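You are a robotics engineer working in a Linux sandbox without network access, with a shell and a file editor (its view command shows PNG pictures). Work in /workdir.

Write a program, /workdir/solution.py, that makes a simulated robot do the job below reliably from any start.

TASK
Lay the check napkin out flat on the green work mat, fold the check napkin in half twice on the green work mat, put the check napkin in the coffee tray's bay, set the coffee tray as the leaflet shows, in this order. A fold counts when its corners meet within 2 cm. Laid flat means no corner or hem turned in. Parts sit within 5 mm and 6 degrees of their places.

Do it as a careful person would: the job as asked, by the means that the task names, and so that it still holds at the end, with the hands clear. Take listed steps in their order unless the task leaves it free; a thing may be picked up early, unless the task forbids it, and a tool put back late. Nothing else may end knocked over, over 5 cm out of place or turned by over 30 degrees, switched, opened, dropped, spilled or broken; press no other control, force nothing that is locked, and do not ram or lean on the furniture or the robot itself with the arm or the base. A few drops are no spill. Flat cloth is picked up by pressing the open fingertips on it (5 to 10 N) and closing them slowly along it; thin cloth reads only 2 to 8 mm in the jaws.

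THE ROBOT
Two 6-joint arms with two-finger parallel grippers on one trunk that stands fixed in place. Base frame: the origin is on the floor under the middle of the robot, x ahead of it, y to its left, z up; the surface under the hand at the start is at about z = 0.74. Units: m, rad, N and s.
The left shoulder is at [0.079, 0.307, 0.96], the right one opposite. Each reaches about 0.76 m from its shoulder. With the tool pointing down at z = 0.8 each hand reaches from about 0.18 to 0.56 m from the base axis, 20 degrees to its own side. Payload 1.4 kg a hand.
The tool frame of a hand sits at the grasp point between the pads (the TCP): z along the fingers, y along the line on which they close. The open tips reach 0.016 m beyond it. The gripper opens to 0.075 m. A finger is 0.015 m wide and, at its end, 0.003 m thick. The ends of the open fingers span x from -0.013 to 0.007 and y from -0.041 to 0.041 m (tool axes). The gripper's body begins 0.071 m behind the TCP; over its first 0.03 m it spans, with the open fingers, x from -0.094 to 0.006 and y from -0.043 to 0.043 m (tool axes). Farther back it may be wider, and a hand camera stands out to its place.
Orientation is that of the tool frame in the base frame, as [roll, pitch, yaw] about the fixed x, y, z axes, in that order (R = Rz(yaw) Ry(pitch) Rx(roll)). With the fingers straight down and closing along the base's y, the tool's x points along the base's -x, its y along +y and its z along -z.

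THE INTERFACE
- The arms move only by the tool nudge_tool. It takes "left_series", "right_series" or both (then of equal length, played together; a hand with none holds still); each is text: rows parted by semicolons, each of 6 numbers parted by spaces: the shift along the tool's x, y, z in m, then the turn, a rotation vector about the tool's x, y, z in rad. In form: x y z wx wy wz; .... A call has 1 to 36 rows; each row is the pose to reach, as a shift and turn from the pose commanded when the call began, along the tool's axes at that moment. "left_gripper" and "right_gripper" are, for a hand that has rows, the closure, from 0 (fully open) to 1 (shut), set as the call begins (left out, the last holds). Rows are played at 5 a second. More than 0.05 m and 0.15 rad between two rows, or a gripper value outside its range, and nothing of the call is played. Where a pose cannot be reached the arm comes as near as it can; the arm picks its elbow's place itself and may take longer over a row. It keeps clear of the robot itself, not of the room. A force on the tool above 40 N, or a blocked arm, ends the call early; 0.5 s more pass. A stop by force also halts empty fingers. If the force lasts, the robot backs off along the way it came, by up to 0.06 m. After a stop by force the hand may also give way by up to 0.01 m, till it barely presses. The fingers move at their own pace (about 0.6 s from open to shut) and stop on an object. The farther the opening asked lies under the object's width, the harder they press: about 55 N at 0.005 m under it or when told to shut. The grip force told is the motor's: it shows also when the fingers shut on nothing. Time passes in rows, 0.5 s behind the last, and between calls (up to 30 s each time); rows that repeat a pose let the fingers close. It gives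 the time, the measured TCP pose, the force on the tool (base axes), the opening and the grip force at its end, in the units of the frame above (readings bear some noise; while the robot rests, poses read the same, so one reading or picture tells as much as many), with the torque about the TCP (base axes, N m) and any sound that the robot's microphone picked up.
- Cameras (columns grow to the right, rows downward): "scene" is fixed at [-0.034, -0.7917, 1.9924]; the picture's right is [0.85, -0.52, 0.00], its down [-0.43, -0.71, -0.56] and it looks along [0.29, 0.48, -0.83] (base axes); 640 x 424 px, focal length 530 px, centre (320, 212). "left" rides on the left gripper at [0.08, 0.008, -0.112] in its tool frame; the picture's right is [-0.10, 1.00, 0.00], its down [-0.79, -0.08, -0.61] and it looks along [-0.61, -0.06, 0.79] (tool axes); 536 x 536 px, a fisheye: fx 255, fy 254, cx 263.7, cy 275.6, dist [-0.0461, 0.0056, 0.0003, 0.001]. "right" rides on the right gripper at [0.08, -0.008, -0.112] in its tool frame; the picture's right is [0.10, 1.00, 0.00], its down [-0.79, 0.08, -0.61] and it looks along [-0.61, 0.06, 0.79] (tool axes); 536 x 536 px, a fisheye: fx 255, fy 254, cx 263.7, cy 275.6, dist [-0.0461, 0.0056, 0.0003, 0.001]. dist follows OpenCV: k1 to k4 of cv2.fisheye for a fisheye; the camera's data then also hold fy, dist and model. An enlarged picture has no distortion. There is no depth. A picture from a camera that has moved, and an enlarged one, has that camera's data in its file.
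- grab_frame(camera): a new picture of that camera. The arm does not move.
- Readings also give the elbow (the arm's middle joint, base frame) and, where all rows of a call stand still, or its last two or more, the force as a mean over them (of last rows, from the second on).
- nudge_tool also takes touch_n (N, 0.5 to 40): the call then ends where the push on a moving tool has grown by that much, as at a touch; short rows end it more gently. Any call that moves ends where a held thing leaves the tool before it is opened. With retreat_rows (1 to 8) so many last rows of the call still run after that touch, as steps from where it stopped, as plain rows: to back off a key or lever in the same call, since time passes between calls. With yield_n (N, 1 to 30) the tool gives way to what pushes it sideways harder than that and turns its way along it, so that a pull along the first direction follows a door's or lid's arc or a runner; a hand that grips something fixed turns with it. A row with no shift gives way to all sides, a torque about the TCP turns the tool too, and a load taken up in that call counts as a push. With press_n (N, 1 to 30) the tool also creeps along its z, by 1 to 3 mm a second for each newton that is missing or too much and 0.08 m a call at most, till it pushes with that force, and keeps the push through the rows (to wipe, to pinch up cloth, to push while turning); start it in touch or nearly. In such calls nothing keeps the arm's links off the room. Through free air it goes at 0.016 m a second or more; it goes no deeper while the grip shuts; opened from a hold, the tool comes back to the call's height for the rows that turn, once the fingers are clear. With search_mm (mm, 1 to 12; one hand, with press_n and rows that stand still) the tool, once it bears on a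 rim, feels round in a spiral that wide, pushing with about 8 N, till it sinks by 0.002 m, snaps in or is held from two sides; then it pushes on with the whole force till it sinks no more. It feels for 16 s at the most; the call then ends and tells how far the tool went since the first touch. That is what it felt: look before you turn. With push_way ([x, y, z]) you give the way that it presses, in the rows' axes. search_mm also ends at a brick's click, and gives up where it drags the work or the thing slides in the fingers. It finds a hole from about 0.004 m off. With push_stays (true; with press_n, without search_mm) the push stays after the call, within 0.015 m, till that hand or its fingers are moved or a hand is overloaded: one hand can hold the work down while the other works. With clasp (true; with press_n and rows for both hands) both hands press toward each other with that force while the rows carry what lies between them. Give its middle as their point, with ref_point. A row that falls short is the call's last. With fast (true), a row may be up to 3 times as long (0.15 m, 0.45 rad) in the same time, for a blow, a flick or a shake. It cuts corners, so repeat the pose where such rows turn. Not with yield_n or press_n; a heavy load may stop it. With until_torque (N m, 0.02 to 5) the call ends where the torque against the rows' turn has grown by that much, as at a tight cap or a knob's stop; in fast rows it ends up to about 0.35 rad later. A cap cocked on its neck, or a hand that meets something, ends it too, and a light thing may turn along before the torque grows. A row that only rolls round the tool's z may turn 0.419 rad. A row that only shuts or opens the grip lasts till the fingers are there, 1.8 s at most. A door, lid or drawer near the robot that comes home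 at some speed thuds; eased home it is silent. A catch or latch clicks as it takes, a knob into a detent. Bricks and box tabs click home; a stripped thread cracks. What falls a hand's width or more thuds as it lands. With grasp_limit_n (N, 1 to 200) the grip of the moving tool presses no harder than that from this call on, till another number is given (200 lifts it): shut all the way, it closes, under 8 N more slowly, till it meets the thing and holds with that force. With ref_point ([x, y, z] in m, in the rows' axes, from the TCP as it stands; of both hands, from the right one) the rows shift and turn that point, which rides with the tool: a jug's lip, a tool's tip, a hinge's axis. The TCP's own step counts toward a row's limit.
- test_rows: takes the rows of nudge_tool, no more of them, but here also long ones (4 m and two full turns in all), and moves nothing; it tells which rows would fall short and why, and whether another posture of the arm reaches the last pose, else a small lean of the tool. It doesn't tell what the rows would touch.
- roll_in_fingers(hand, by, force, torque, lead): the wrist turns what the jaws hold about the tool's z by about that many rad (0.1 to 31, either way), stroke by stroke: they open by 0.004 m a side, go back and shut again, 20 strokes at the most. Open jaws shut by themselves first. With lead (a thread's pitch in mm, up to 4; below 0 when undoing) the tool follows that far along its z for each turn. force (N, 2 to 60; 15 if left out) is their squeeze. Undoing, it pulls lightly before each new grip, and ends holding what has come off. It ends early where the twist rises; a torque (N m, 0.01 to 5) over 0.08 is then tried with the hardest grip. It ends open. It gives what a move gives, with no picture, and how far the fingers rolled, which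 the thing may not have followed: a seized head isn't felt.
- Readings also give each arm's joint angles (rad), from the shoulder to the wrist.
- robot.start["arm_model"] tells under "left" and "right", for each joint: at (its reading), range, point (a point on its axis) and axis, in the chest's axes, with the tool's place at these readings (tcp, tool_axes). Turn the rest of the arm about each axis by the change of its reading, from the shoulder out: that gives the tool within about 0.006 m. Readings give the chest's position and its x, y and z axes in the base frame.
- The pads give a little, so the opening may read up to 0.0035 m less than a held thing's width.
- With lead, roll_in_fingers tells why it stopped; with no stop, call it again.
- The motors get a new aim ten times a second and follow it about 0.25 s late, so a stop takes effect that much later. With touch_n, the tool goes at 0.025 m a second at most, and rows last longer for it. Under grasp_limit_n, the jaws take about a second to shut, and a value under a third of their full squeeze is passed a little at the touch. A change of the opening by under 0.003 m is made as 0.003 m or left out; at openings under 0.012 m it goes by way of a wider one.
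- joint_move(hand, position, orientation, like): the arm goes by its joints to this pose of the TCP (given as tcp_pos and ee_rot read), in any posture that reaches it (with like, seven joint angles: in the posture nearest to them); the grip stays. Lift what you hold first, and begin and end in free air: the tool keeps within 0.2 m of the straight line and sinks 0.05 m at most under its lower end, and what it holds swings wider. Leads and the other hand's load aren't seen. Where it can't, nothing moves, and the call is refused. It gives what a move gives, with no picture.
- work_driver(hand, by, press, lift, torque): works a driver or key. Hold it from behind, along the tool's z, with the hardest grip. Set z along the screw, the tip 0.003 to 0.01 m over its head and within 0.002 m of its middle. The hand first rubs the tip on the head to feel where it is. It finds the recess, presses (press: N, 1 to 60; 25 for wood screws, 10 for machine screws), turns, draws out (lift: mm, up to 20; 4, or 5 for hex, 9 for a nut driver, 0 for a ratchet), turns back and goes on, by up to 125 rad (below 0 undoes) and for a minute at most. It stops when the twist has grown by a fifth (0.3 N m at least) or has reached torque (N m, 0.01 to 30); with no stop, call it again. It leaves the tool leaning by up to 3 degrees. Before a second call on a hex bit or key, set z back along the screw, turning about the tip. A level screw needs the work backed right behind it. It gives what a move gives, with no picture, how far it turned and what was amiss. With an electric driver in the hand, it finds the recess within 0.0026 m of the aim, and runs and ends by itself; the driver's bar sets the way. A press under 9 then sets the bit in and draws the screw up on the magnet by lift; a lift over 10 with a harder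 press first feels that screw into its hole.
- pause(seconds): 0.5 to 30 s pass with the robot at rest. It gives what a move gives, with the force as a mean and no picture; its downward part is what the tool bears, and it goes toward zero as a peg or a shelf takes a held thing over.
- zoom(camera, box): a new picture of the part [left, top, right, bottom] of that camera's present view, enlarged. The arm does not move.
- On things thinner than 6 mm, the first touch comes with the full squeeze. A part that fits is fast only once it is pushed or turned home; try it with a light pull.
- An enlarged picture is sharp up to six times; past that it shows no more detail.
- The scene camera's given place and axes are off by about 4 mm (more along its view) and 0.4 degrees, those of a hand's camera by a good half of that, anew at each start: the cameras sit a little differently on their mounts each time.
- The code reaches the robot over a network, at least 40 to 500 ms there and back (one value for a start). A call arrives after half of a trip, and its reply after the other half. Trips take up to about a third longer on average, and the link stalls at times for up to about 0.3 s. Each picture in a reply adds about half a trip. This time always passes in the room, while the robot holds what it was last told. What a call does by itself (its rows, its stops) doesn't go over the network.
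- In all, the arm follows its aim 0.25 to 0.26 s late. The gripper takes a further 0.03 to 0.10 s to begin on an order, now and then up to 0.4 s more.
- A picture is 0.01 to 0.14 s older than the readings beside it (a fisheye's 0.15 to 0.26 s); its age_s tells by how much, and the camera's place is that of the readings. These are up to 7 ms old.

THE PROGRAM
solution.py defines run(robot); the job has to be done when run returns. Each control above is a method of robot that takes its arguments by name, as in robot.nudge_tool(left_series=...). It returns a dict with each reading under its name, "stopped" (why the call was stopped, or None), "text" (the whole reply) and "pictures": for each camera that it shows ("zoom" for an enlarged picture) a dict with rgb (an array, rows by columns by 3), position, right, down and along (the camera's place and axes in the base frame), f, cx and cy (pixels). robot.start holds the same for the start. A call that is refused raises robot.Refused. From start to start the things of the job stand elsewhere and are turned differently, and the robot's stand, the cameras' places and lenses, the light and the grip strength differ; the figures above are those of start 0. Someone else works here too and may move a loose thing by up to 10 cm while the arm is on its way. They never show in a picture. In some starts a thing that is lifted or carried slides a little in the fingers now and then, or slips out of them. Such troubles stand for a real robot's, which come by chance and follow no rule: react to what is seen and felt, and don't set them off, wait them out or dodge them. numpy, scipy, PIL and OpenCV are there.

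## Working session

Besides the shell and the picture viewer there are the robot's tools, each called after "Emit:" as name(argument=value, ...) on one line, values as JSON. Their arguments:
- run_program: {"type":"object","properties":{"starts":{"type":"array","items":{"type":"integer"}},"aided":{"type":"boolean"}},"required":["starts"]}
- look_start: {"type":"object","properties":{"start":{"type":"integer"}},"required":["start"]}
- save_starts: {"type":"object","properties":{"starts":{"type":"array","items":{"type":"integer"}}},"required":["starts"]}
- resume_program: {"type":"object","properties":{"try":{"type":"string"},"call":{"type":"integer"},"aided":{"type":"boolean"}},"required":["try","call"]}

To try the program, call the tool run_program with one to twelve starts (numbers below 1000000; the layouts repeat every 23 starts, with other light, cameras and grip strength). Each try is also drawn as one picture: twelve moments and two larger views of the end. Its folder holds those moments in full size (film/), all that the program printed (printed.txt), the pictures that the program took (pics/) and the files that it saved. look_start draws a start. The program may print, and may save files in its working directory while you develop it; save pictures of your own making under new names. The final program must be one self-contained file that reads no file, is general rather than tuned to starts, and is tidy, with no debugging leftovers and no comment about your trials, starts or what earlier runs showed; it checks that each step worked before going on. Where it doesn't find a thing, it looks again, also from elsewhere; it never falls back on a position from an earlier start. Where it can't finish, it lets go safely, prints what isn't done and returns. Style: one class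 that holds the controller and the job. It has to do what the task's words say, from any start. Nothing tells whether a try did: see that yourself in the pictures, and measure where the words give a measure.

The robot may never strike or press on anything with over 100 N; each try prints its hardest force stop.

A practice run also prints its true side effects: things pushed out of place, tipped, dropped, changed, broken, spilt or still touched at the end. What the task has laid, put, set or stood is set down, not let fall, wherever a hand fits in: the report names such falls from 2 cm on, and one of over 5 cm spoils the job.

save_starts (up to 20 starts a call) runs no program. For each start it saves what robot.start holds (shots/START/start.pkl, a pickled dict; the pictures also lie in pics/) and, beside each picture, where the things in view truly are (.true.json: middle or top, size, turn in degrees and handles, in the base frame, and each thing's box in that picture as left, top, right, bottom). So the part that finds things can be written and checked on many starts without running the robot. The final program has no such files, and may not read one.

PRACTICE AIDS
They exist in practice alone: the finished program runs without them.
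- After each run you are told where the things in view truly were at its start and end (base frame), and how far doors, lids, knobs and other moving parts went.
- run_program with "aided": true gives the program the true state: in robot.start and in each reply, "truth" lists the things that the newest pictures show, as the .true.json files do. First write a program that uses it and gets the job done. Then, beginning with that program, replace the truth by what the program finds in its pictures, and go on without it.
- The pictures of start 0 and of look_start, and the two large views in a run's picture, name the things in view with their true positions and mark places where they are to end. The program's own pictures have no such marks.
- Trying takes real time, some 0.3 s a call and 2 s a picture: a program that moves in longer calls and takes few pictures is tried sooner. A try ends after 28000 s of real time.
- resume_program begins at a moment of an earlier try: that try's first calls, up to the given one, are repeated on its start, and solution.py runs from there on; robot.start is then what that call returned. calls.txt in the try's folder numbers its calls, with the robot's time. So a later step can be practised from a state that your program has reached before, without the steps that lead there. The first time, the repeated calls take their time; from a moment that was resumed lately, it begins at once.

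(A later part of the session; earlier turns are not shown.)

```bash
cd /workdir; cat src/k_motion.py
```

```text
class Trouble(Exception):
    """A step did not work."""


class CoffeeJob:
    """Controls the two arms and does the job."""

    def __init__(self, robot):
        self.robot = robot
        self.reply = robot.start
        self.arms = {hand: self.make_arm(hand) for hand in HANDS}
        self.mounts = {hand: self.mount(hand, robot.start["pictures"][hand]) for hand in HANDS}
        self.goal = {}
        self.sightings = []     # of the cork insert; the calibration rests on them
        self.finger_offsets = {}
        self.trays = []         # each pose in which the coffee tray was seen, the present one last
        self.tray_moved = True
        self.stations = {}      # the poses that it is slid to
        self.mat_edge = None
        self.crockery = None
        self.work = None        # the middle of the napkin's near hem, when it lies flat
        self.fold_at = None     # and of its first fold
        self.napkin_at = None
        self.tried = []         # where taking hold of the napkin was of no use
        self.last_step = None   # toward laying it flat
        self.widest = 0         # the largest share of it that has lain open
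        self.in_vain = 0        # how often it was laid by a hem since
        self.folds = None       # none till it has lain flat
        self.slack = 0          # by how much a fold may be less neat than at first
        self.closed_corner = 0  # the heading of the corner in which its folds meet
        self.stowed = False     # whether it has been drawn toward the bay
        self.put_away = False   # and has been seen to lie neatly in it
        self.done = 0           # how many of the leaflet's steps
        for hand in HANDS:
            self.take_reading_as_goal(hand)

    # ------------------------------------------------------------ moving

    def make_arm(self, hand):
        model, chest = self.reply["arm_model"][hand], np.array(self.reply["chest position"])
        limits = np.array(model["range"])[JOINTS]
        arm = {"at": np.array(model["at"])[JOINTS], "axis": unit(np.array(model["axis"])[JOINTS]),
               "point": np.array(model["point"])[JOINTS] + chest, "tcp": model["tcp"] + chest,
               "axes": Rotation.from_matrix(np.transpose(model["tool_axes"])).as_matrix(),
               "low": limits[:, 0] + [0.1, 0.1, 0.45, 0.1, 0.1, 0.06],
               "high": limits[:, 1] - [0.1, 0.1, 0.1, 0.07, 0.1, 0.06], "error": np.zeros(12)}
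        return {**arm, "home": inverse(arm, [0.35, 0.3 * SIDE[hand], 0.9], pointing(0))[0]}

    def shoulder(self, hand):
        return self.arms[hand]["point"][0, :2]

    def reading(self, hand):
        """Joint angles, TCP and tool axes as the motors tell them."""
        return (np.array(self.reply[f"{hand}_joint angles"])[JOINTS],
                np.array(self.reply[f"{hand}_tcp_pos"]),
                Rotation.from_euler("xyz", self.reply[f"{hand}_ee_rot"]).as_matrix())

    def corrected(self, hand, reading, error):
        joints, tcp, axes = reading
        model_tcp, model_axes = forward(self.arms[hand], joints[None])[:2]
        tip, true_axes, _ = true_pose(self.arms[hand], joints[None], error)
        return tip[0] + tcp - model_tcp[0], true_axes[0] @ model_axes[0].T @ axes

    def pose(self, hand):
        return self.corrected(hand, self.reading(hand), self.arms[hand]["error"])

    def width(self, hand):
        return self.reply[f"{hand}_grip_width"]

    def take_reading_as_goal(self, hand):
        joints, tcp, axes = self.reading(hand)
        self.arms[hand].update(joints=joints, sent=joints, aim=(tcp, axes), lag=np.zeros(6), pressing=False)
        self.goal[hand] = self.pose(hand)

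    def move(self, paths, pace=0.045, hold=0, opening=None, push=None, **options):
        """Lead hands through poses, in step with each other. Paths maps a hand to one pose or to
        a list; opening maps a hand to its jaws' width; push to a force with which it presses
        on arriving, or all the way if it presses already."""
        paths = {h: path if isinstance(path, list) else [path] for h, path in paths.items()}
        rows = {hand: [self.goal[hand]] for hand in paths}
        for targets in zip(*paths.values()):
            legs = [(rows[hand][-1], target) for hand, target in zip(paths, targets)]
            turns = [rotation_vector(start[1].T @ end[1]) for start, end in legs]
            count = int(np.ceil(max(1, *(length(end[0] - start[0]) / pace for start, end in legs),
                                    *(length(turn) / 0.13 for turn in turns))))
            for hand, (start, end), turn in zip(paths, legs, turns):
                rows[hand] += [(start[0] + share * (end[0] - start[0]), start[1] @ rotation(share * turn))
                               for share in np.arange(1, count + 1) / count]
        plans = {hand: leaning_inverse(self.arms[hand], *map(np.array, zip(*rows[hand][1:])))
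                 for hand in paths}
        if not all(reached.all() for _, reached in plans.values()):
            raise Trouble("a pose is out of reach")
        series = {}
        for hand, (joints, _) in plans.items():
            arm, series[hand] = self.arms[hand], []
            for row in joints:
                arm["lag"] = np.clip(arm["lag"] + row - arm["joints"], -FRICTION_LAG, FRICTION_LAG)
                arm["joints"] = row
                series[hand].append(row + arm["lag"])
            if push and hand in push:
                bends = true_pose(arm, joints, arm["error"])[2][..., :3] @ push[hand] / STIFFNESS
                if arm["pressing"]:
                    series[hand] = list(series[hand] + bends)
                else:
                    series[hand] += [series[hand][-1] + share * bends[-1] for share in (0.5, 1.0)]
            arm["pressing"] = bool(push) and hand in push
            self.goal[hand] = rows[hand][-1]
        count = max(map(len, series.values())) + hold
        self.play({hand: joints + joints[-1:] * (count - len(joints))
                   for hand, joints in series.items()}, opening, **options)

    def play(self, series, opening=None, slips=False, **options):
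        """Send rows of joint angles as tool poses, within the limits of a row and of a call."""
        knots = {h: np.array([self.arms[h]["sent"], *rows]) for h, rows in series.items()}
        needs = []
        for hand, joints in knots.items():
            tcp, axes = forward(self.arms[hand], joints)[:2]
            needs += [length(np.diff(tcp, axis=0)) / 0.047,
                      length(rotation_vector(axes[:-1].transpose(0, 2, 1) @ axes[1:])) / 0.142]
        counts = np.maximum(np.ceil(np.max(needs, 0)), 1).astype(int)
        fine = {hand: np.vstack([np.linspace(a, b, n + 1)[1:] for a, b, n in zip(q, q[1:], counts)])
                for hand, q in knots.items()}
        for hand, width in (opening or {}).items():
            options[f"{hand}_gripper"] = float(np.clip(1 - width / JAW, 0, 1))
        for first in range(0, counts.sum(), 36):
            for hand, joints in fine.items():
                arm, joints = self.arms[hand], joints[first:first + 36]
                tcp, axes = forward(arm, joints)[:2]
                start, frame = arm["aim"]
                rows = np.c_[(tcp - start) @ frame, rotation_vector(frame.T @ axes)]
                options[f"{hand}_series"] = ";".join(" ".join(f"{v:.6f}" for v in row) for row in rows)
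                arm.update(sent=joints[-1], aim=(tcp[-1], axes[-1]))
            self.reply = self.robot.nudge_tool(**options)
            if self.reply["stopped"] or (counts.sum() > 1 and any("out of reach" in key for key in self.reply)):
                for hand in series:
                    self.take_reading_as_goal(hand)
                if slips and "left the tool" in (self.reply["stopped"] or ""):
                    self.pr("SLIP")
                    return self.play({hand: [joints[-1]] for hand, joints in fine.items()})
                raise Trouble(self.reply["stopped"] or "an arm fell short")

    def jaws(self, opening, rows=1, **options):
        self.play({hand: [self.arms[hand]["sent"]] * rows for hand in opening}, opening, **options)

    def settle(self, hands, within=0.002, tries=3):
        """Work against the joints' friction till the fingertips stand over their goals."""
        for _ in range(tries):
            series = {}
            for hand in hands:
                arm, (tip, axes) = self.arms[hand], self.pose(hand)
                want, want_axes, jacobian = (x[0] for x in true_pose(arm, arm["joints"][None], arm["error"]))
                if length((want - tip) * [1, 1, 0.4]) > within:
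                    miss = np.linalg.solve(jacobian.T, np.r_[want - tip, rotation_vector(want_axes @ axes.T)])
                    trail = (arm["sent"] - arm["joints"] + miss) * np.sign(miss)
                    lag = np.sign(miss) * np.clip(trail, 0.7 * FRICTION_LAG, 3 * FRICTION_LAG)
                    arm["lag"] = np.where(np.abs(miss) > 0.002, lag, arm["sent"] - arm["joints"])
                    series[hand] = [arm["joints"] + arm["lag"]]
            if not series:
                return
            self.play(series)

    def raised(self, hand, z=CLEAR):
        tip, axes = self.goal[hand]
        return at_height(tip, max(tip[2], z)), axes

    def travel(self, targets, height=CLEAR, **options):
        """Go up, across and down to poses."""
        self.move({hand: [self.raised(hand, height), (at_height(tip, max(tip[2], height)), axes), (tip, axes)]
                   for hand, (tip, axes) in targets.items()}, **options)

    def parked(self, hand):
        return at_height(self.shoulder(hand) + 0.24 * way(35 * SIDE[hand]), 0.97), pointing(20 * SIDE[hand], 10)

    def stance(self, hand, place, headings, heights=(TABLE, CLEAR), lean_cost=0.7, most_lean=45):
        """The cheapest (heading, lean) in which the hand reaches a place at these heights, or None.
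        Headings holds (heading, cost) pairs."""
        bearing = heading_of(place[:2] - self.shoulder(hand))
        options = sorted((cost + lean_cost * lean + 0.1 * abs(wrap(heading - bearing)), wrap(heading), lean)
                         for heading, cost in headings if abs(wrap(heading - bearing)) < 108
                         for lean in range(0, most_lean + 1, 5))
        if not options:
            return None
        axes = np.array([pointing(heading, lean) for _, heading, lean in options])
        good = (place[0] + axes[:, 0] @ BULK[:, :3].T - BULK[:, 3]).min(1) > TRUNK
        axes = axes @ rotation([0, 0.09, 0])        # pressing bends the wrist
        for z in heights:
            good &= inverse(self.arms[hand], np.tile(at_height(place, z), (len(axes), 1)), axes)[1]
        return options[good.argmax()][1:] if good.any() else None

    def room(self, poses, spare=0.0):
        """How far the arms in these poses stay from the crockery and, less a spare, from each other."""
        balls = []
        for hand, (tip, axes) in poses.items():
            joints = leaning_inverse(self.arms[hand], tip[None], axes[None])[0]
            tip, axes, _ = true_pose(self.arms[hand], joints, self.arms[hand]["error"])
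            elbow, wrist = forward(self.arms[hand], joints)[2][0, 2:4]
            balls.append(np.r_[np.c_[tip + BULK[:, :3] @ axes[0].T, BULK[:, 3]],
                               np.c_[np.linspace(elbow, wrist, 6), np.full(6, 0.045)]])
        every = np.vstack(balls)
        beyond = np.c_[np.abs(unplaced(self.crockery, every)) - CROCKERY_HALF + 0.02, every[:, 2] - TABLE - 0.082]
        gaps = [length(np.maximum(beyond, 0)) - every[:, 3]]
        gaps += [length(a[:, None, :3] - b[:, :3]) - a[:, None, 3] - b[:, 3] - spare for a, b in permutations(balls, 2)]
        return min(gap.min() for gap in gaps)

    def attempt(self, action, *arguments, **options):
        """Whether an action goes through."""
        try:
            action(*arguments, **options)
        except Exception as trouble:
            print(f"A step failed: {trouble}")
            self.failed(trouble)
            return False
        return True

    def persist(self, action, *arguments, tries=3, **options):
        """Repeat an action till it goes through; after each failure, open the jaws and withdraw."""
        for _ in range(tries - 1):
            if self.attempt(action, *arguments, **options):
                return
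            self.let_loose()
            self.withdraw()
        action(*arguments, **options)

    def let_loose(self):
        """Open the jaws a little, so that they hold nothing and push nothing aside."""
        self.attempt(self.jaws, {hand: self.width(hand) + 0.01 for hand in HANDS})

    def restate_aim(self, hand):
        """A call that ended early has left the motors' aim unknown, so give it outright."""
        arm = self.arms[hand]
        tcp, axes = arm["aim"]
        self.reply = self.robot.joint_move(hand=hand, position=list(tcp), like=list(np.insert(arm["sent"], 2, 0)),
                                           orientation=list(Rotation.from_matrix(axes).as_euler("xyz")))

    def withdraw(self):
        """Take the hands to their parking poses."""
        for hand in HANDS + HANDS[:1]:
            self.attempt(self.travel, {hand: self.parked(hand)})
        for hand in HANDS:
            self.attempt(self.restate_aim, hand)

    # ------------------------------------------------------------ looking

    def look(self, camera):
        """A new view, taken at rest; a hand camera's place is corrected by the calibration."""
        for _ in range(4):
            self.reply = self.robot.pause(seconds=0.5)
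            picture = self.robot.grab_frame(camera=camera)["pictures"][camera]
            view = {**picture, "camera": camera,
                    "axes": np.array([picture[axis] for axis in ("right", "down", "along")])}
            if camera == "scene":
                return view
            view.update(reading=self.reading(camera), opening=self.width(camera), mount=self.mount(camera, picture))
            if length(view["mount"][0] - self.mounts[camera][0]) < 0.001:
                break
        return self.calibrated(view)

    def mount(self, hand, picture):
        """Where a hand's camera sits, from the fingertips and in the tool's axes."""
        _, tcp, axes = self.reading(hand)
        return ((picture["position"] - tcp) @ axes - [0, 0, TIP],
                np.array([picture[axis] for axis in ("right", "down", "along")]) @ axes)

    def calibrated(self, view):
        hand = view["camera"]
        if hand == "scene":
            return view
        error = self.arms[hand]["error"]
        tip, axes = self.corrected(hand, view["reading"], error)
        return {**view, "hand": (tip, axes), "position": tip + axes @ (view["mount"][0] + error[9:]),
                "axes": view["mount"][1] @ axes.T}

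    def viewpoint(self, hand, place, z=1.03, back=0.10, turn=0.0):
        """A pose from which the hand's camera sees a place clear of the fingers."""
        offset = place[:2] - self.shoulder(hand)
        reach = np.clip(length(offset) - back, 0.2, 0.42)
        lean = 20 + 60 * max(0, length(offset) - back - reach)
        return (at_height(self.shoulder(hand) + reach * unit(offset), z),
                pointing(heading_of(offset) + turn, min(lean, 45)))

    @property
    def tray(self):
        return self.trays[-1]

    def cork_middle(self):
        return placed(self.tray, [np.mean(CORK_SPAN[:2]), 0])

    def rough_trays(self, view, guess, known):
        """Poses from which to fit the coffee tray: where it is thought to be, then where its cork
        is found. Each comes with the view to use and the share of the outline that must fit."""
        if guess is None:
            area = (0.65, -0.2), (0.2, 0.35), np.arange(-48, 49, 4)
        else:
            area = placed(guess, [np.mean(CORK_SPAN[:2]), 0]), (0.13, 0.13), guess[2] + np.arange(-32, 33, 4)
            if known:
                yield guess, view, 0.7
        trials = [view] if known else [shifted(view, np.r_[np.radians(tilt) * view["axes"][0], 0, 0, 0],
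                                               view["hand"][0]) for tilt in (-8, -4, 0, 4, 8)]
        (score, tray), trial = max(((search_cork(t, *area), t) for t in trials), key=lambda found: found[0][0])
        if score > 0.25:
            yield tray, trial, 0.35 if score > 0.65 else 0.55

    def sight_tray(self, view, guess=None):
        """Find the cork insert in a view and add that to the calibration. Tells whether it was found."""
        camera = view["camera"]
        known = camera == "scene" or any(seen["camera"] == camera for seen in self.sightings)
        for tray, trial, needed in self.rough_trays(view, self.tray if guess is None and self.trays else guess, known):
            if camera == "scene":
                pivot, frame = at_height(tray, CORK_TOP), np.eye(3)
                leeway, noise = [0.002, 0.002, 0.1, 0.03, 0.03, 0.001], [1, 1, 0.008, 0.01, 0.01, 1]
            else:
                frame = trial["axes"].T @ view["mount"][1]
                pivot = trial["position"] - frame @ view["mount"][0]
                leeway, noise = [0.03 if known else 0.1] * 2 + [0.1, 0.03, 0.03, 0.015], [0.006] * 3 + [0.0012] * 3
            change, covariance, share, miss = fit_cork(trial, tray, pivot, np.array(leeway), self.set_parts(tray))
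            if share > needed and miss < 0.42:
                break
        else:
            return False
        if not self.trays or (known and (length(tray[:2] - self.tray[:2]) > 0.035
                                         or abs(tray[2] - self.tray[2]) > 8)):
            self.tray_moved = True
        if self.tray_moved:
            self.trays.append(tray)
            self.tray_moved = False
        back = about_z(tray[2]).T
        spreads, directions = np.linalg.eigh(4 * covariance + np.diag(np.square(noise)))
        self.sightings.append({
            "camera": camera, "reading": view.get("reading", (pivot, frame)), "tray": len(self.trays) - 1,
            "place": back @ (pivot + change[3:] - at_height(tray, 0.0)),
            "axes": back @ rotation(change[:3]) @ frame,
            "weight": (directions / np.sqrt(np.abs(spreads))).T})
        self.calibrate()
        return True

    def calibrate(self):
        """Fit both arms' errors and the coffee tray's poses to the sightings."""
        def misses(state):
            errors, out = dict(zip(HANDS, state[:24].reshape(2, 12))), []
            for arm, error in zip(self.arms.values(), errors.values()):
                at_home = np.diff(forward(arm, arm["home"] + [0 * error[:6], error[:6]])[0], axis=0)[0]
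                out.append((error + np.r_[np.zeros(6), at_home, 0, 0, 0]) / ARM_SPREAD)
            out += [[(errors[hand][10] + offset) / 0.0004] for hand, offset in self.finger_offsets.items()]
            for seen in self.sightings:
                tray, camera = state[24:].reshape(-1, 3)[seen["tray"]], seen["camera"]
                place, axes = seen["reading"][-2:]
                if camera != "scene":
                    place, axes = self.corrected(camera, seen["reading"], errors[camera])
                    place = place + axes @ errors[camera][9:]
                turn = about_z(tray[2])
                out.append(seen["weight"] @ np.r_[rotation_vector(turn @ seen["axes"] @ axes.T),
                                                  turn @ seen["place"] + at_height(tray, 0.0) - place])
            return np.concatenate(out)

        start = np.concatenate([self.arms[hand]["error"] for hand in HANDS] + self.trays)
        scale = np.r_[ARM_SPREAD, ARM_SPREAD, [0.01, 0.01, 2] * len(self.trays)]
        state = least_squares(misses, start, loss="soft_l1", f_scale=2, x_scale=scale, max_nfev=6).x
        self.trays = list(state[24:].reshape(-1, 3))
        for hand, error in zip(HANDS, state[:24].reshape(2, 12)):
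            self.arms[hand]["error"] = error

    def find_fingers(self, hand, wide):
        """Narrow the jaws in front of a view just taken, to see how the camera sits on the hand."""
        self.jaws({hand: 0.036}, rows=2)
        offset = finger_offset(wide, self.look(hand))
        self.pr("FINGER", hand, offset)
        if offset is not None:
            self.finger_offsets[hand] = offset

    def survey(self):
        """Find the coffee tray, the mat and the crockery tray, and calibrate both hands."""
        self.travel({hand: self.parked(hand) for hand in HANDS}, opening=dict.fromkeys(HANDS, JAW))
        views = [self.look("scene")]
        self.sight_tray(views[0])
        for hand, other in (("right", "left"), ("left", "right")):
            for attempt, (z, back, turn) in enumerate(((1.03, 0.14, 15), (0.98, 0.06, -15), (1.06, 0.18, 0),
                                                       (0.98, 0.02, 0), (1.06, 0.24, -25))):
                place = self.cork_middle() if self.trays else np.array([0.65, -0.4 + 0.1 * attempt])
                self.travel({hand: self.viewpoint(hand, place, z, back, turn), other: self.parked(other)},
                            opening=dict.fromkeys(HANDS, JAW), hold=1)
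                views.append(self.look(hand))
                if hand not in self.finger_offsets:
                    self.find_fingers(hand, views[-1])
                self.sight_tray(views[-1])
                if sum(seen["camera"] == hand for seen in self.sightings) == 2:
                    break
            else:
                raise Trouble(f"the {hand} hand's camera doesn't find the coffee tray")
        for place in ((0.42, 0.25), (0.42, 0.45), (0.5, 0.1)):
            self.travel({"left": self.viewpoint("left", np.array(place))}, opening={"left": JAW}, hold=1)
            views.append(self.look("left"))
            self.mat_edge, self.crockery, score = survey_mat([self.calibrated(view) for view in views], self.tray)
            self.pr('MAT',self.mat_edge,self.crockery,score)
            if score > 0.5:
                return
        raise Trouble("the crockery tray isn't found")

    # ------------------------------------------------------------ sliding the coffee tray

    def find_tray(self, hand, guess=None):
        for z, back, turn in ((0.96, 0.12, 0), (1.04, 0.16, 20), (1.04, 0.08, -20)):
            cork = placed(self.tray if guess is None else guess, [np.mean(CORK_SPAN[:2]), 0])
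            self.travel({hand: self.viewpoint(hand, cork, z, back, turn)}, hold=1)
            if self.sight_tray(self.look(hand), guess) or self.sight_tray(self.look("scene"), guess):
                return
        raise Trouble("the coffee tray isn't found")

    def rim_grip(self, poses):
        """A place on the bay's rim and the tool's axes, both in the tray's frame, by which the
        right hand can lead the tray through these poses."""
        grips = [((x, side * RIM[1]), 0) for x in (-0.06, -0.11, -0.16) for side in (-1, 1)]
        grips.insert(0 if np.ptp([pose[2] for pose in poses]) > 45 < max(pose[2] for pose in poses) else len(grips), ((-RIM[0], 0.0), -90))
        for lean in (0, 10, 20, 30):
            for place, turn in grips:
                tips = [at_height(placed(pose, place), z) for pose in poses for z in (TABLE + 0.008, CLEAR)]
                axes = [pointing(pose[2] + turn, lean) for pose in poses for _ in range(2)]
                if min(tip[0] for tip in tips) > 0.2 and inverse(self.arms["right"], tips, axes)[1].all():
                    return np.array(place), pointing(turn, lean)
        raise Trouble("the coffee tray's rim is out of reach")

    def route_to(self, target):
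        """Poses of the coffee tray on a way that keeps it clear of what stands farther back. It
        makes a quarter turn on the right, about the end of its bay."""
        if abs(target[2] - self.tray[2]) > 45 < max(target[2], self.tray[2]):
            stops = [[max(target, self.tray, key=lambda pose: pose[2])[0], -0.31, 90]]
        else:
            nearer = min(self.tray[0], target[0])
            stops = [[nearer, *self.tray[1:]], [nearer, *target[1:]]]
        ends = [np.r_[placed(np.array(pose), [-RIM[0], 0]), pose[2]] for pose in (self.tray, *stops, target)]
        steps = np.vstack([np.linspace(a, b, 7)[1:] for a, b in zip(ends, ends[1:])
                           if length((b - a) * [1, 1, 0.002]) > 0.005])
        return [np.r_[placed(end, [RIM[0], 0]), end[2]] for end in steps]

    def slide_tray(self, station, within=0.02):
        """Slide the coffee tray over the table by its rim to one of its stations."""
        hand, target = "right", self.stations[station]
        for _ in range(5):
            if length(self.tray[:2] - target[:2]) < within and abs(self.tray[2] - target[2]) < 8:
                return
            route = self.route_to(target)
            place, axes = self.rim_grip([self.tray] + route)

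            def on_rim(pose, z=TABLE + 0.0095):
                return at_height(placed(pose, place), z), about_z(pose[2]) @ axes

            self.travel({hand: on_rim(self.tray, TABLE + 0.07), "left": self.parked("left")},
                        opening={hand: 0.028}, hold=1)
            planned = self.tray
            if not self.sight_tray(self.look(hand)):
                self.find_tray(hand)
                self.travel({hand: on_rim(self.tray, TABLE + 0.07)})
            if length(self.tray[:2] - planned[:2]) > 0.02:
                continue
            self.move({hand: [on_rim(self.tray, TABLE + 0.04), on_rim(self.tray)]}, pace=0.02)
            self.settle([hand], within=0.003, tries=2)
            self.jaws({hand: 0}, grasp_limit_n=200)
            if 0.003 < self.width(hand) < 0.012:
                self.move({hand: [on_rim(pose) for pose in route]}, pace=0.025)
                guess = target
            else:
                guess = self.tray
            self.jaws({hand: 0.022})
            self.tray_moved = True
            self.find_tray(hand, guess)
        raise Trouble("the coffee tray doesn't go where it should")
```

```bash
cd /workdir; cat src/m_parts.py; cat src/e_parts.py
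```

```text
    # ------------------------------------------------------------ setting the crockery

    def set_parts(self, tray=None):
        """Kind and foot of the parts that stand in the coffee tray."""
        return [(kind, seat_of(self.tray if tray is None else tray, kind, hole)) for kind, hole in SETTING[:self.done]]

    def room_for_hand(self, tips, axes, opening, parts):
        """How far the left hand stays from parts, the trunk and the leaflet, in rows of poses."""
        balls = hand_balls(opening)
        points = tips[:, None] + balls[:, :3] @ axes.transpose(0, 2, 1)
        leaflet = 0.19 + 0.2 * (points[..., 2] - TABLE) - unplaced(self.crockery, points)[..., 0]
        walls = (np.minimum(points[..., 0] - TRUNK + 0.015, leaflet) - balls[:, 3]).min(1)
        return np.minimum(walls, room_among(parts, points, balls[:, 3]))

    def plan_grip(self, kind, foot, seat, others):
        """The lean in which to handle a part, and the headings in which to take and to set it."""
        arm, width = self.arms["left"], PARTS[kind]["width"]
        leans, turns = np.arange(0, 46, 5), np.arange(-100, 101, 10)
        merits, headings = [], []
        for place, opening in ((foot, width + TAKE_GAP), (seat, width + SET_GAP)):
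            headings.append(heading_of(place[:2] - self.shoulder("left")) + turns)
            poses = [gripping(kind, place, heading, lean) for lean in leans for heading in headings[-1]]
            tips, axes = map(np.array, zip(*poses))
            reached = inverse(arm, tips - 0.01 * UP, axes)[1] & inverse(arm, at_height(tips, TABLE + 0.155), axes)[1]
            room = self.room_for_hand(tips, axes, opening, [part for part in others if length(part[1][:2] - place[:2]) > 0.01])
            merit = np.where(reached & (room > 0.001), np.log(np.clip(room, 0.001, 0.014)), -np.inf)
            merits.append(merit.reshape(len(leans), -1) - 0.003 * np.abs(turns))
        total = merits[0].max(1) + merits[1].max(1) - 0.012 * leans
        best = total.argmax()
        if np.isinf(total[best]):
            raise Trouble(f"the hand can't get at the {kind}")
        self.pr("PLAN", kind, leans[best], [(round(h[m[best].argmax()]), turns[m[best].argmax()], round(1000 * np.exp(m[best].max() + 0.003 * abs(turns[m[best].argmax()])))) for h, m in zip(headings, merits)])
        return leans[best], *(heading[merit[best].argmax()] for heading, merit in zip(headings, merits))

    def survey_parts(self):
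        """Kind and foot of the parts that are still to be set; of two alike, the plainer one first."""
        hand, kinds, views, found = "left", [kind for kind, _ in SETTING[self.done:]], [], []
        places = placed(self.crockery, grid((-0.03, 0), CROCKERY_HALF + [0.04, 0.09], 0.003))
        for *place, z, turn in ((-0.03, 0, 0.17, 0), (-0.09, -0.1, 0.17, 25), (-0.03, 0.1, 0.17, -25),
                                (0.04, -0.06, 0.19, 15), (-0.1, 0, 0.22, 0)):
            place = placed(self.crockery, place)
            stance = self.stance(hand, place, [(self.crockery[2] + turn, 0)], (TABLE + z,))
            if not stance:
                continue
            self.travel({hand: standing(place, z, *stance), "right": self.parked("right")},
                        opening={hand: JAW}, hold=1)
            views.append(self.look(hand))
            self.sight_tray(views[-1])
            if len(views) > 1:
                found = find_parts(list(map(self.calibrated, views)), self.crockery, kinds, places,
                                   ~within(self.tray, TRAY_HALF + 0.015, places), self.set_parts())
                self.found(found)
                if min(score for score, _, _ in found) > 0.5:
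                    break
        return [(kind, foot) for score, kind, foot in found if score > 0.35]

    def carried(self, offset):
        """Where a point is that rides with the left hand."""
        tip, axes = self.pose("left")
        return tip + axes @ offset

    def approach(self, target, axes, offset, within):
        """Bring a point that rides with the left hand down to a target. Each joint turns one way
        only, so that friction holds the arm back alike on the further way down."""
        hand, arm = "left", self.arms["left"]
        tip = target - axes @ offset + max(0, self.goal[hand][0][2] - self.pose(hand)[0][2]) * UP
        self.move({hand: (tip + 0.018 * UP, axes)}, pace=0.02)
        for _ in range(4):
            joints, reached = inverse(arm, tip + np.outer((0.018, 0.008, 0), UP), [axes] * 3)
            if not reached.all():
                raise Trouble("a pose is out of reach")
            lag = np.sign(joints[2] - joints[0]) * FRICTION_LAG
            self.play({hand: list(joints[[0, 0, 0, 1, 2]] + np.outer((-1.5, -1.5, 0.5, 1, 1), lag))})
            arm.update(joints=joints[2], lag=lag)
            self.goal[hand] = tip, axes
            miss = self.carried(offset) - target
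            self.pr("APPR", (1000 * miss).round(1))
            if length(miss * [1, 1, 0.4]) < within:
                return
            tip = tip - 0.8 * miss

    def sink(self, level, depth, axes, offset):
        """Lower the part in the jaws from an approach into a hole, pressing lightly. Where it comes
        to bear, rub it to and fro till it drops in. Gives how far above the hole's floor it stays."""
        hand = "left"
        floor = self.goal[hand][0] + (level - self.carried(offset)[2]) * UP
        for step in np.arange(depth - 0.005, -0.006, -0.004):
            self.move({hand: (floor + step * UP, axes)}, pace=0.005)
            for radius, turn, leeway in ((0.007, 0, 0.001), (0.011, 45, 0.003), (0, 0, 0.003)):
                height = self.carried(offset)[2] - level
                self.pr("STEP %.0f %.1f" % (1000 * step, 1000 * height), self.reply["left_contact_force"])
                if height < max(step + 0.0032, leeway):
                    break
                if not radius:
                    return height
                strokes = radius * way(heading_of(axes[:, 1]) + turn + np.array([0, 180, 90, 270]))
                self.move({hand: [(floor + np.r_[stroke, step], axes) for stroke in (*strokes, (0, 0))]}, pace=0.005)
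        return height

    def holds(self, kind):
        return abs(self.width("left") - PARTS[kind]["width"] + 0.001) < 0.005

    def take_part(self, kind, foot, heading, lean, others):
        """Look closely at a part and grip it. Gives the way from the fingertips to its foot, in
        the tool's axes."""
        hand = "left"
        tip, axes = gripping(kind, foot, heading, lean)
        self.travel({hand: (at_height(tip, foot[2] + height_of(kind) + 0.018), axes)},
                    opening={hand: PARTS[kind]["width"] + TAKE_GAP}, pace=0.035, hold=1)
        view, near = self.look(hand), grid(foot, 0.016, 0.002)
        ahead = [part for part in others if length(part[1] - view["position"]) < length(foot - view["position"])]
        score, _, foot = find_parts([view], self.crockery, [kind], near, True, ahead)[0]
        if score < (0.45 if kind == "tumbler" else 0.3):
            raise Trouble(f"the {kind} has moved")
        foot = refine_part(view, kind, foot, covered(view, ahead, 0))
        self.note("close %.2f" % score, kind, foot)
        tip, axes = gripping(kind, foot, heading, lean)
        self.move({hand: (at_height(tip, self.goal[hand][0][2]), axes)})
        self.approach(tip, axes, np.zeros(3), within=0.0025)
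        self.jaws({hand: 0}, grasp_limit_n=GRIP_FORCE)
        self.pr("GRIP", kind, self.width(hand))
        if not self.holds(kind):
            raise Trouble(f"the {kind} isn't in the jaws")
        self.goal[hand] = tip, axes = self.pose(hand)
        return (foot - tip) @ axes * [1, 0, 1]

    def carry_part(self, kind, offset, seat, heading, others):
        """Carry the part in the jaws over a seat, as low as the others and the arm's sag allow."""
        hand = "left"
        tip, axes = self.goal[hand]
        foot = tip + axes @ offset
        shares = np.linspace(0, 1, 25)
        turned = about_z(shares * wrap(heading - heading_of(axes[:, 1]) + 90)) @ axes
        ring = at_height(radius_of(kind) * way(np.arange(0, 360, 20)), 0.0)
        for z in np.arange(max(seat[2], BAY_FLOOR) + 0.027, TABLE + 0.1, 0.005):
            feet = at_height(foot + shares[:, None] * (seat - foot), z)
            tips = feet - turned @ offset
            room = np.minimum(room_among(others, feet[:, None] + ring, 0),
                              self.room_for_hand(tips, turned, self.width(hand), others))
            if room.min() > max(0.009, min(0.013, room[0], room[-1]) - 0.001):
                break
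        self.pr("CARRY", kind, round(z - TABLE, 3), room.min().round(3))
        poses = list(zip(tips + SAG * UP, turned))
        self.move({hand: poses[0]}, pace=0.015)
        self.move({hand: poses[3::3]}, pace=0.03, hold=1)
        if not self.holds(kind):
            raise Trouble(f"the {kind} has slipped")

    def sight_seat(self, kind, hole, offset, resting_at=None):
        """Where the left hand's camera sees the seat of the part in the jaws, and the way from the
        fingertips to the part's foot; that is measured anew if the foot rests at a known height."""
        view = self.look("left")
        tip, axes = view["hand"]
        parts = self.set_parts() + [(kind, tip + axes @ offset)]
        leeway = np.array([0.012, 0.012, 0.03, 0.008, 0.008, 0.004])
        change, _, share, miss = fit_cork(view, self.tray, tip, leeway, parts)
        if share < 0.4 or miss > 0.5:
            raise Trouble("the coffee tray has moved")
        seat, turn = seat_of(self.tray, kind, hole), rotation(change[:3])
        seen = tip + (seat - change[3:] - tip) @ turn
        self.pr("SEAT", kind, "share %.2f miss %.2f" % (share, miss), (1000 * (seen - seat)).round(1), np.degrees(change[:3]).round(1))
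        self.note("held", kind, tip + axes @ offset - seen)
        if resting_at:
            fitted = shifted(view, change, tip)
            foot = at_height(tip + change[3:] + turn @ axes @ offset, resting_at)
            if kind != "lid":       # on its pot, it shows too little outline
                foot = refine_part(fitted, kind, foot, hole_edges(fitted, self.tray))
            self.pr("REST", (1000 * (foot - seat)).round(1), (1000 * ((foot - tip - change[3:]) @ turn @ axes - offset)).round(1))
            offset = (foot - tip - change[3:]) @ turn @ axes
        return seen, offset

    def seat_part(self, kind, hole, offset, others):
        """Lower the part in the jaws into its seat. If it stays too high, it has missed the hole
        or slid in the fingers: rest it on the hole's rim, measure it there and try again."""
        hand, depth = "left", PLUG if kind == "lid" else CORK_TOP - BAY_FLOOR
        axes = self.goal[hand][1]
        seat, offset = self.sight_seat(kind, hole, offset)
        for tries_left in (2, 1, 0):
            self.approach(seat + (depth + 0.007) * UP, axes, offset, within=0.0013)
            height = self.sink(seat[2], depth, axes, offset)
            self.note("down", kind, self.carried(offset) - seat)
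            if height < 0.003:
                return
            tip = seat - axes @ offset
            over = tip + (height + depth + 0.008) * UP
            self.move({hand: (over, axes)}, pace=0.01)
            if tries_left:
                sides = np.outer((-0.009, 0.009), axes[:, 1])
                aside = sides[self.room_for_hand(tip + sides, np.array([axes] * 2), self.width(hand), others).argmax()]
                self.approach(seat + aside + (height + depth + 0.005) * UP, axes, offset, within=0.002)
                rest = self.goal[hand][0] - (height + 0.01) * UP
                self.move({hand: (rest, axes)}, pace=0.005)
                seat, offset = self.sight_seat(kind, hole, offset, seat_of(self.tray, kind, hole)[2] + depth)
                self.move({hand: self.raised(hand, self.pose(hand)[0][2] + 0.015)})
        raise Trouble(f"the {kind} doesn't go into its place")

    def set_part(self):
        """Do the leaflet's next step. A part that can't be set is put back."""
        hand, (kind, hole) = "left", SETTING[self.done]
        self.slide_tray("beside", within=0.05 if self.done else 0.02)
        loose = self.survey_parts()
        foot = next((foot for found, foot in loose if found == kind), None)
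        if foot is None:
            raise Trouble(f"the {kind} isn't found")
        others = [part for part in loose if part[1] is not foot] + self.set_parts()
        seat = seat_of(self.tray, kind, hole)
        lean, take, put = self.plan_grip(kind, foot, seat, others)
        offset = None
        try:
            offset = self.take_part(kind, foot, take, lean, others)
            self.carry_part(kind, offset, seat, put, others)
            self.seat_part(kind, hole, offset, [part for part in others if length(part[1][:2] - seat[:2]) > 0.01])
            self.done += 1
        except Trouble:
            if offset is not None and self.holds(kind):
                self.carry_part(kind, offset, foot, take, others)
                axes = self.goal[hand][1]
                self.move({hand: (foot - 0.003 * UP - axes @ offset, axes)}, pace=0.01)
            raise
        finally:
            self.jaws({hand: PARTS[kind]["width"] + SET_GAP})
            self.move({hand: self.raised(hand)}, pace=0.025, hold=1)
        self.snap_set(kind)

    def set_the_tray(self):
        """Bring the coffee tray beside the crockery and go through the leaflet's steps."""
        self.persist(self.slide_tray, "square", within=0.03)
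        while self.done < len(SETTING):
            self.persist(self.set_part, tries=5)
            self.save("p%d" % self.done)


# ---------------------------------------------------------------- finding the crockery

def height_of(kind):
    return max(PARTS[kind]["profile"][-1][0], KNOB)


def radius_of(kind):
    return PARTS[kind]["profile"][1][1]


def shades(view):
    """The brightness and both tints of each pixel, as logarithms."""
    rgb = cv2.GaussianBlur(view["rgb"].astype(np.float32), (0, 0), 0.8)
    return np.dstack([np.log(rgb.mean(-1) + 8), *tints(rgb)])


def values_at(image, pixels):
    """As sample, for rows of pixels; not a number outside the picture."""
    return cv2.remap(image, pixels.astype(np.float32), None, cv2.INTER_LINEAR, borderValue=(np.nan,) * 4)


def covered(view, parts, margin=0.002):
    """Which pixels parts, given as (kind, foot), may cover."""
    mask = np.zeros(view["rgb"].shape[:2], np.uint8)
    for kind, foot in parts:
        ring = at_height((radius_of(kind) + margin) * way(np.arange(0, 360, 15)), 0.0)
        tops = ring + PARTS[kind]["profile"][-1][0] * UP, 0.35 * ring + height_of(kind) * UP
        pixels = project(view, foot + np.vstack([ring, *tops]))
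        pixels = pixels[(np.abs(pixels) < 2000).all(1)]
        if len(pixels) > 2:
            cv2.fillConvexPoly(mask, cv2.convexHull(np.rint(pixels).astype(np.int32)), 1)
    return mask > 0


def part_edges(kind, eye, feet):
    """For rows of places, points on a part's outline as seen from the eye, and the way outward at
    each. The last ones lie on the rim of its mouth."""
    part = PARTS[kind]
    (low, foot), (high, body), (top, lip) = (part["profile"][i] for i in (0, 1, -1))
    side = np.degrees(np.arccos(np.minimum(body / length(eye[:2] - feet[:, :2]), 1)))[:, None]
    arc, rise = np.linspace(-1, 1, 15), np.linspace(0.1, 0.9, 2 + int(high / 0.01))
    pieces = [(side * arc, foot, low), (180 + (180 - side) * arc, lip, top)]
    pieces += [(sign * side + 0 * rise, foot + rise * (body - foot), low + rise * (high - low)) for sign in (-1, 1)]
    if part["mouth"]:
        pieces.append((0 * side + np.arange(MOUTH_POINTS) * 360 / MOUTH_POINTS, part["mouth"], top))
    angle, radius, height = (np.hstack([np.broadcast_to(piece[i], piece[0].shape) for piece in pieces])
                             for i in range(3))
    outward = at_height(way(angle + heading_of(eye - feet)[:, None]), 0.0)
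    return feet[:, None] + radius[..., None] * outward + height[..., None] * UP, outward


def across_edges(view, image, kind, feet, step):
    """The image's values a step inside and outside of a part's edges; not a number where hidden."""
    points, outward = part_edges(kind, view["position"], feet)
    hidden = np.where(unhidden(view, points), 0, np.nan)[..., None]
    return [hidden + np.atleast_3d(values_at(image, project(view, points + sign * step * outward)))
            for sign in (-1, 1)]


def against_white(view, crockery):
    """The view's shades, less those of the white crockery tray."""
    image = shades(view)
    floor = at_height(placed(crockery, grid((0, 0), CROCKERY_HALF - 0.015, 0.005)), CROCKERY_FLOOR)
    values = values_at(image, project(view, floor))[unhidden(view, floor)]
    values = values[values[:, 0] >= np.nanmedian(values[:, 0])] if len(values) > 50 else image.reshape(-1, 3)
    return image - np.nanmedian(values, 0)


def ramp(values, *knots):
    """Rises from zero to one between the first two knots, and falls again between two more."""
    return np.interp(values, knots, [0, 1, 1, 0][:len(knots)])


def has_colour(kind, values):
    light, red, blue = np.moveaxis(values, -1, 0)
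    if kind == "beaker":
        return ramp(blue - red, 0.1, 0.3) * ramp(blue, 0.03, 0.15)
    if kind == "tumbler":
        return ramp(light, -0.95, -0.75) * ramp(red, -0.33, -0.24, 0.02, 0.06) * ramp(blue, -0.25, -0.15, 0.1, 0.18)
    if kind == "pourer":
        return ramp(light, -1.5, -1.2) * ramp(-np.hypot(red, blue), -0.2, -0.1)
    return ramp(-blue, 0.15, 0.35) * ramp(red, -0.12, -0.04, 0.45, 0.6)


def likeness(view, image, kind, feet):
    """How well a picture bears out a part at each of these places; at most one."""
    inner, outer = across_edges(view, image, kind, feet, 0.0022 if kind == "pourer" else 0.0035)
    rim = inner.shape[1] - MOUTH_POINTS * bool(PARTS[kind]["mouth"])
    light, red, _ = np.moveaxis(inner - outer, -1, 0)
    colour = has_colour(kind, inner)
    if kind == "pourer":        # white on white, it is told by its dark mouth
        mouth = np.tanh(-light / 0.2) * ramp(outer[..., 0], -0.5, -0.2) * has_colour(kind, outer)
        mouth = np.nan_to_num(mouth, nan=0.3)[:, rim:].reshape(len(feet), 4, -1).mean(2)
        body = np.nan_to_num(colour * ramp(inner[..., 0], -0.7, -0.4), nan=0.8)[:, :rim].mean(1)
        return body * np.sort(mouth)[:, :2].mean(1)
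    if kind == "tumbler":       # glass makes white greener and the mat lighter
        on_white = (outer[..., 0] > -0.55) & (outer[..., 1] > -0.1)
        marks = colour * np.where(on_white, np.tanh(-(red + 0.15 * light) / 0.03),
                                  np.tanh(light / 0.12) * (inner[..., 1] < -0.04))
    else:
        marks = colour - has_colour(kind, outer)
    return np.nan_to_num(marks[:, :rim], nan=0.3).mean(1)


def find_parts(views, crockery, kinds, places, allowed, others=()):
    """Score, kind and foot of the best matches for these kinds of parts on a grid of places, where
    that is allowed. Two of the views must agree; others are known to stand there."""
    images = [against_white(view, crockery) for view in views]
    on_tray = within(crockery, CROCKERY_HALF, places)
    feet = at_height(places, np.where(on_tray, CROCKERY_FLOOR, TABLE))
    found, known = [], list(others)
    for kind in filter(kinds.count, PARTS):
        masked = [np.where(covered(view, known)[..., None], np.nan, image) for view, image in zip(views, images)]
        walls = [project(view, feet + 0.5 * PARTS[kind]["profile"][1][0] * UP
                         + 0.7 * radius_of(kind) * unit((view["position"] - feet) * [1, 1, 0])) for view in views]
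        trials = allowed & np.any([has_colour(kind, values_at(*pair)) > 0.3 for pair in zip(masked, walls)], 0)
        scores = np.zeros((len(views), *trials.shape), np.float32)
        if trials.any():
            scores[:, trials] = [likeness(view, image, kind, feet[trials]) for view, image in zip(views, masked)]
        nearby = np.sort([cv2.dilate(each, np.ones((3, 3))) for each in scores], 0)
        score = (0.1 * scores.mean(0) + 0.9 * nearby[-2:].mean(0)) * np.where(on_tray, 1, 0.8)
        for _ in range(kinds.count(kind)):
            for other, foot in known:
                score[length(places - foot[:2]) < radius_of(kind) + radius_of(other) - 0.003] = 0
            known.append((kind, feet.reshape(-1, 3)[score.argmax()]))
            found.append((score.max(), *known[-1]))
    return found


def refine_part(view, kind, foot, masked):
    """The place near a foot at which a part's outline lies on the strongest edges, outside a mask."""
    image = np.where(masked[..., None], np.nan, shades(view))
    for cell, half, step in ((0.001, 0.007, 0.001), (0.0004, 0.0016, 0.0007)):
        feet = at_height(grid(foot, half, cell).reshape(-1, 2), foot[2])
        inner, outer = across_edges(view, image, kind, feet, step)
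        contrast = np.sqrt(length((inner - outer) * [1, 2, 2]))
        foot = feet[np.nan_to_num(contrast, nan=np.nanmean(contrast)).sum(1).argmax()]
    return foot


def hole_edges(view, tray):
    """Which pixels lie on the edges of the cork's holes."""
    mask = np.zeros(view["rgb"].shape[:2], np.uint8)
    for (*middle, radius), z in product(HOLES.values(), (BAY_FLOOR, CORK_TOP)):
        pixels = project(view, at_height(placed(tray, middle + radius * way(np.arange(0, 360, 10))), z))
        if np.abs(pixels).max() < 2000:
            cv2.polylines(mask, [np.rint(pixels).astype(np.int32)], True, 1, 2)
    return mask > 0


def seat_of(tray, kind, hole):
    """Where a part's foot belongs."""
    return at_height(placed(tray, HOLES[hole]), BAY_FLOOR + LID_SEAT * (kind == "lid"))


def gripping(kind, foot, heading, lean):
    """The pose in which the pads lie on both sides of a part's axis."""
    axes, grip = pointing(heading, lean), PARTS[kind]["grip"]
    return foot + grip * UP + axes @ [0.003, 0, min(0.014, height_of(kind) - grip + 0.002)], axes


def hand_balls(opening):
    """As BULK, but with the fingers' plates in detail."""
    plates = [[x, side * (opening / 2 + 0.003), -back, 0.004] for side in (-1, 1)
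              for back in (0.003, 0.015, 0.03, 0.045, 0.06)
              for x in np.linspace(0.003, -0.009 - 0.93 * back, 2 + int(back / 0.012))]
    return np.vstack([BULK[1:], plates, [[x, 0, -0.13, 0.033] for x in (0.02, 0.05, 0.08)]])


def room_among(parts, points, radii):
    """For rows of balls, how far they stay from parts."""
    gaps = [np.ones(points.shape[:-1])]
    for kind, foot in parts:
        beyond = [length(points[..., :2] - foot[:2]) - radius_of(kind), points[..., 2] - foot[2] - height_of(kind)]
        gaps.append(np.hypot(*np.maximum(beyond, 0)))
    return (np.min(gaps, 0) - radii).min(-1)
```

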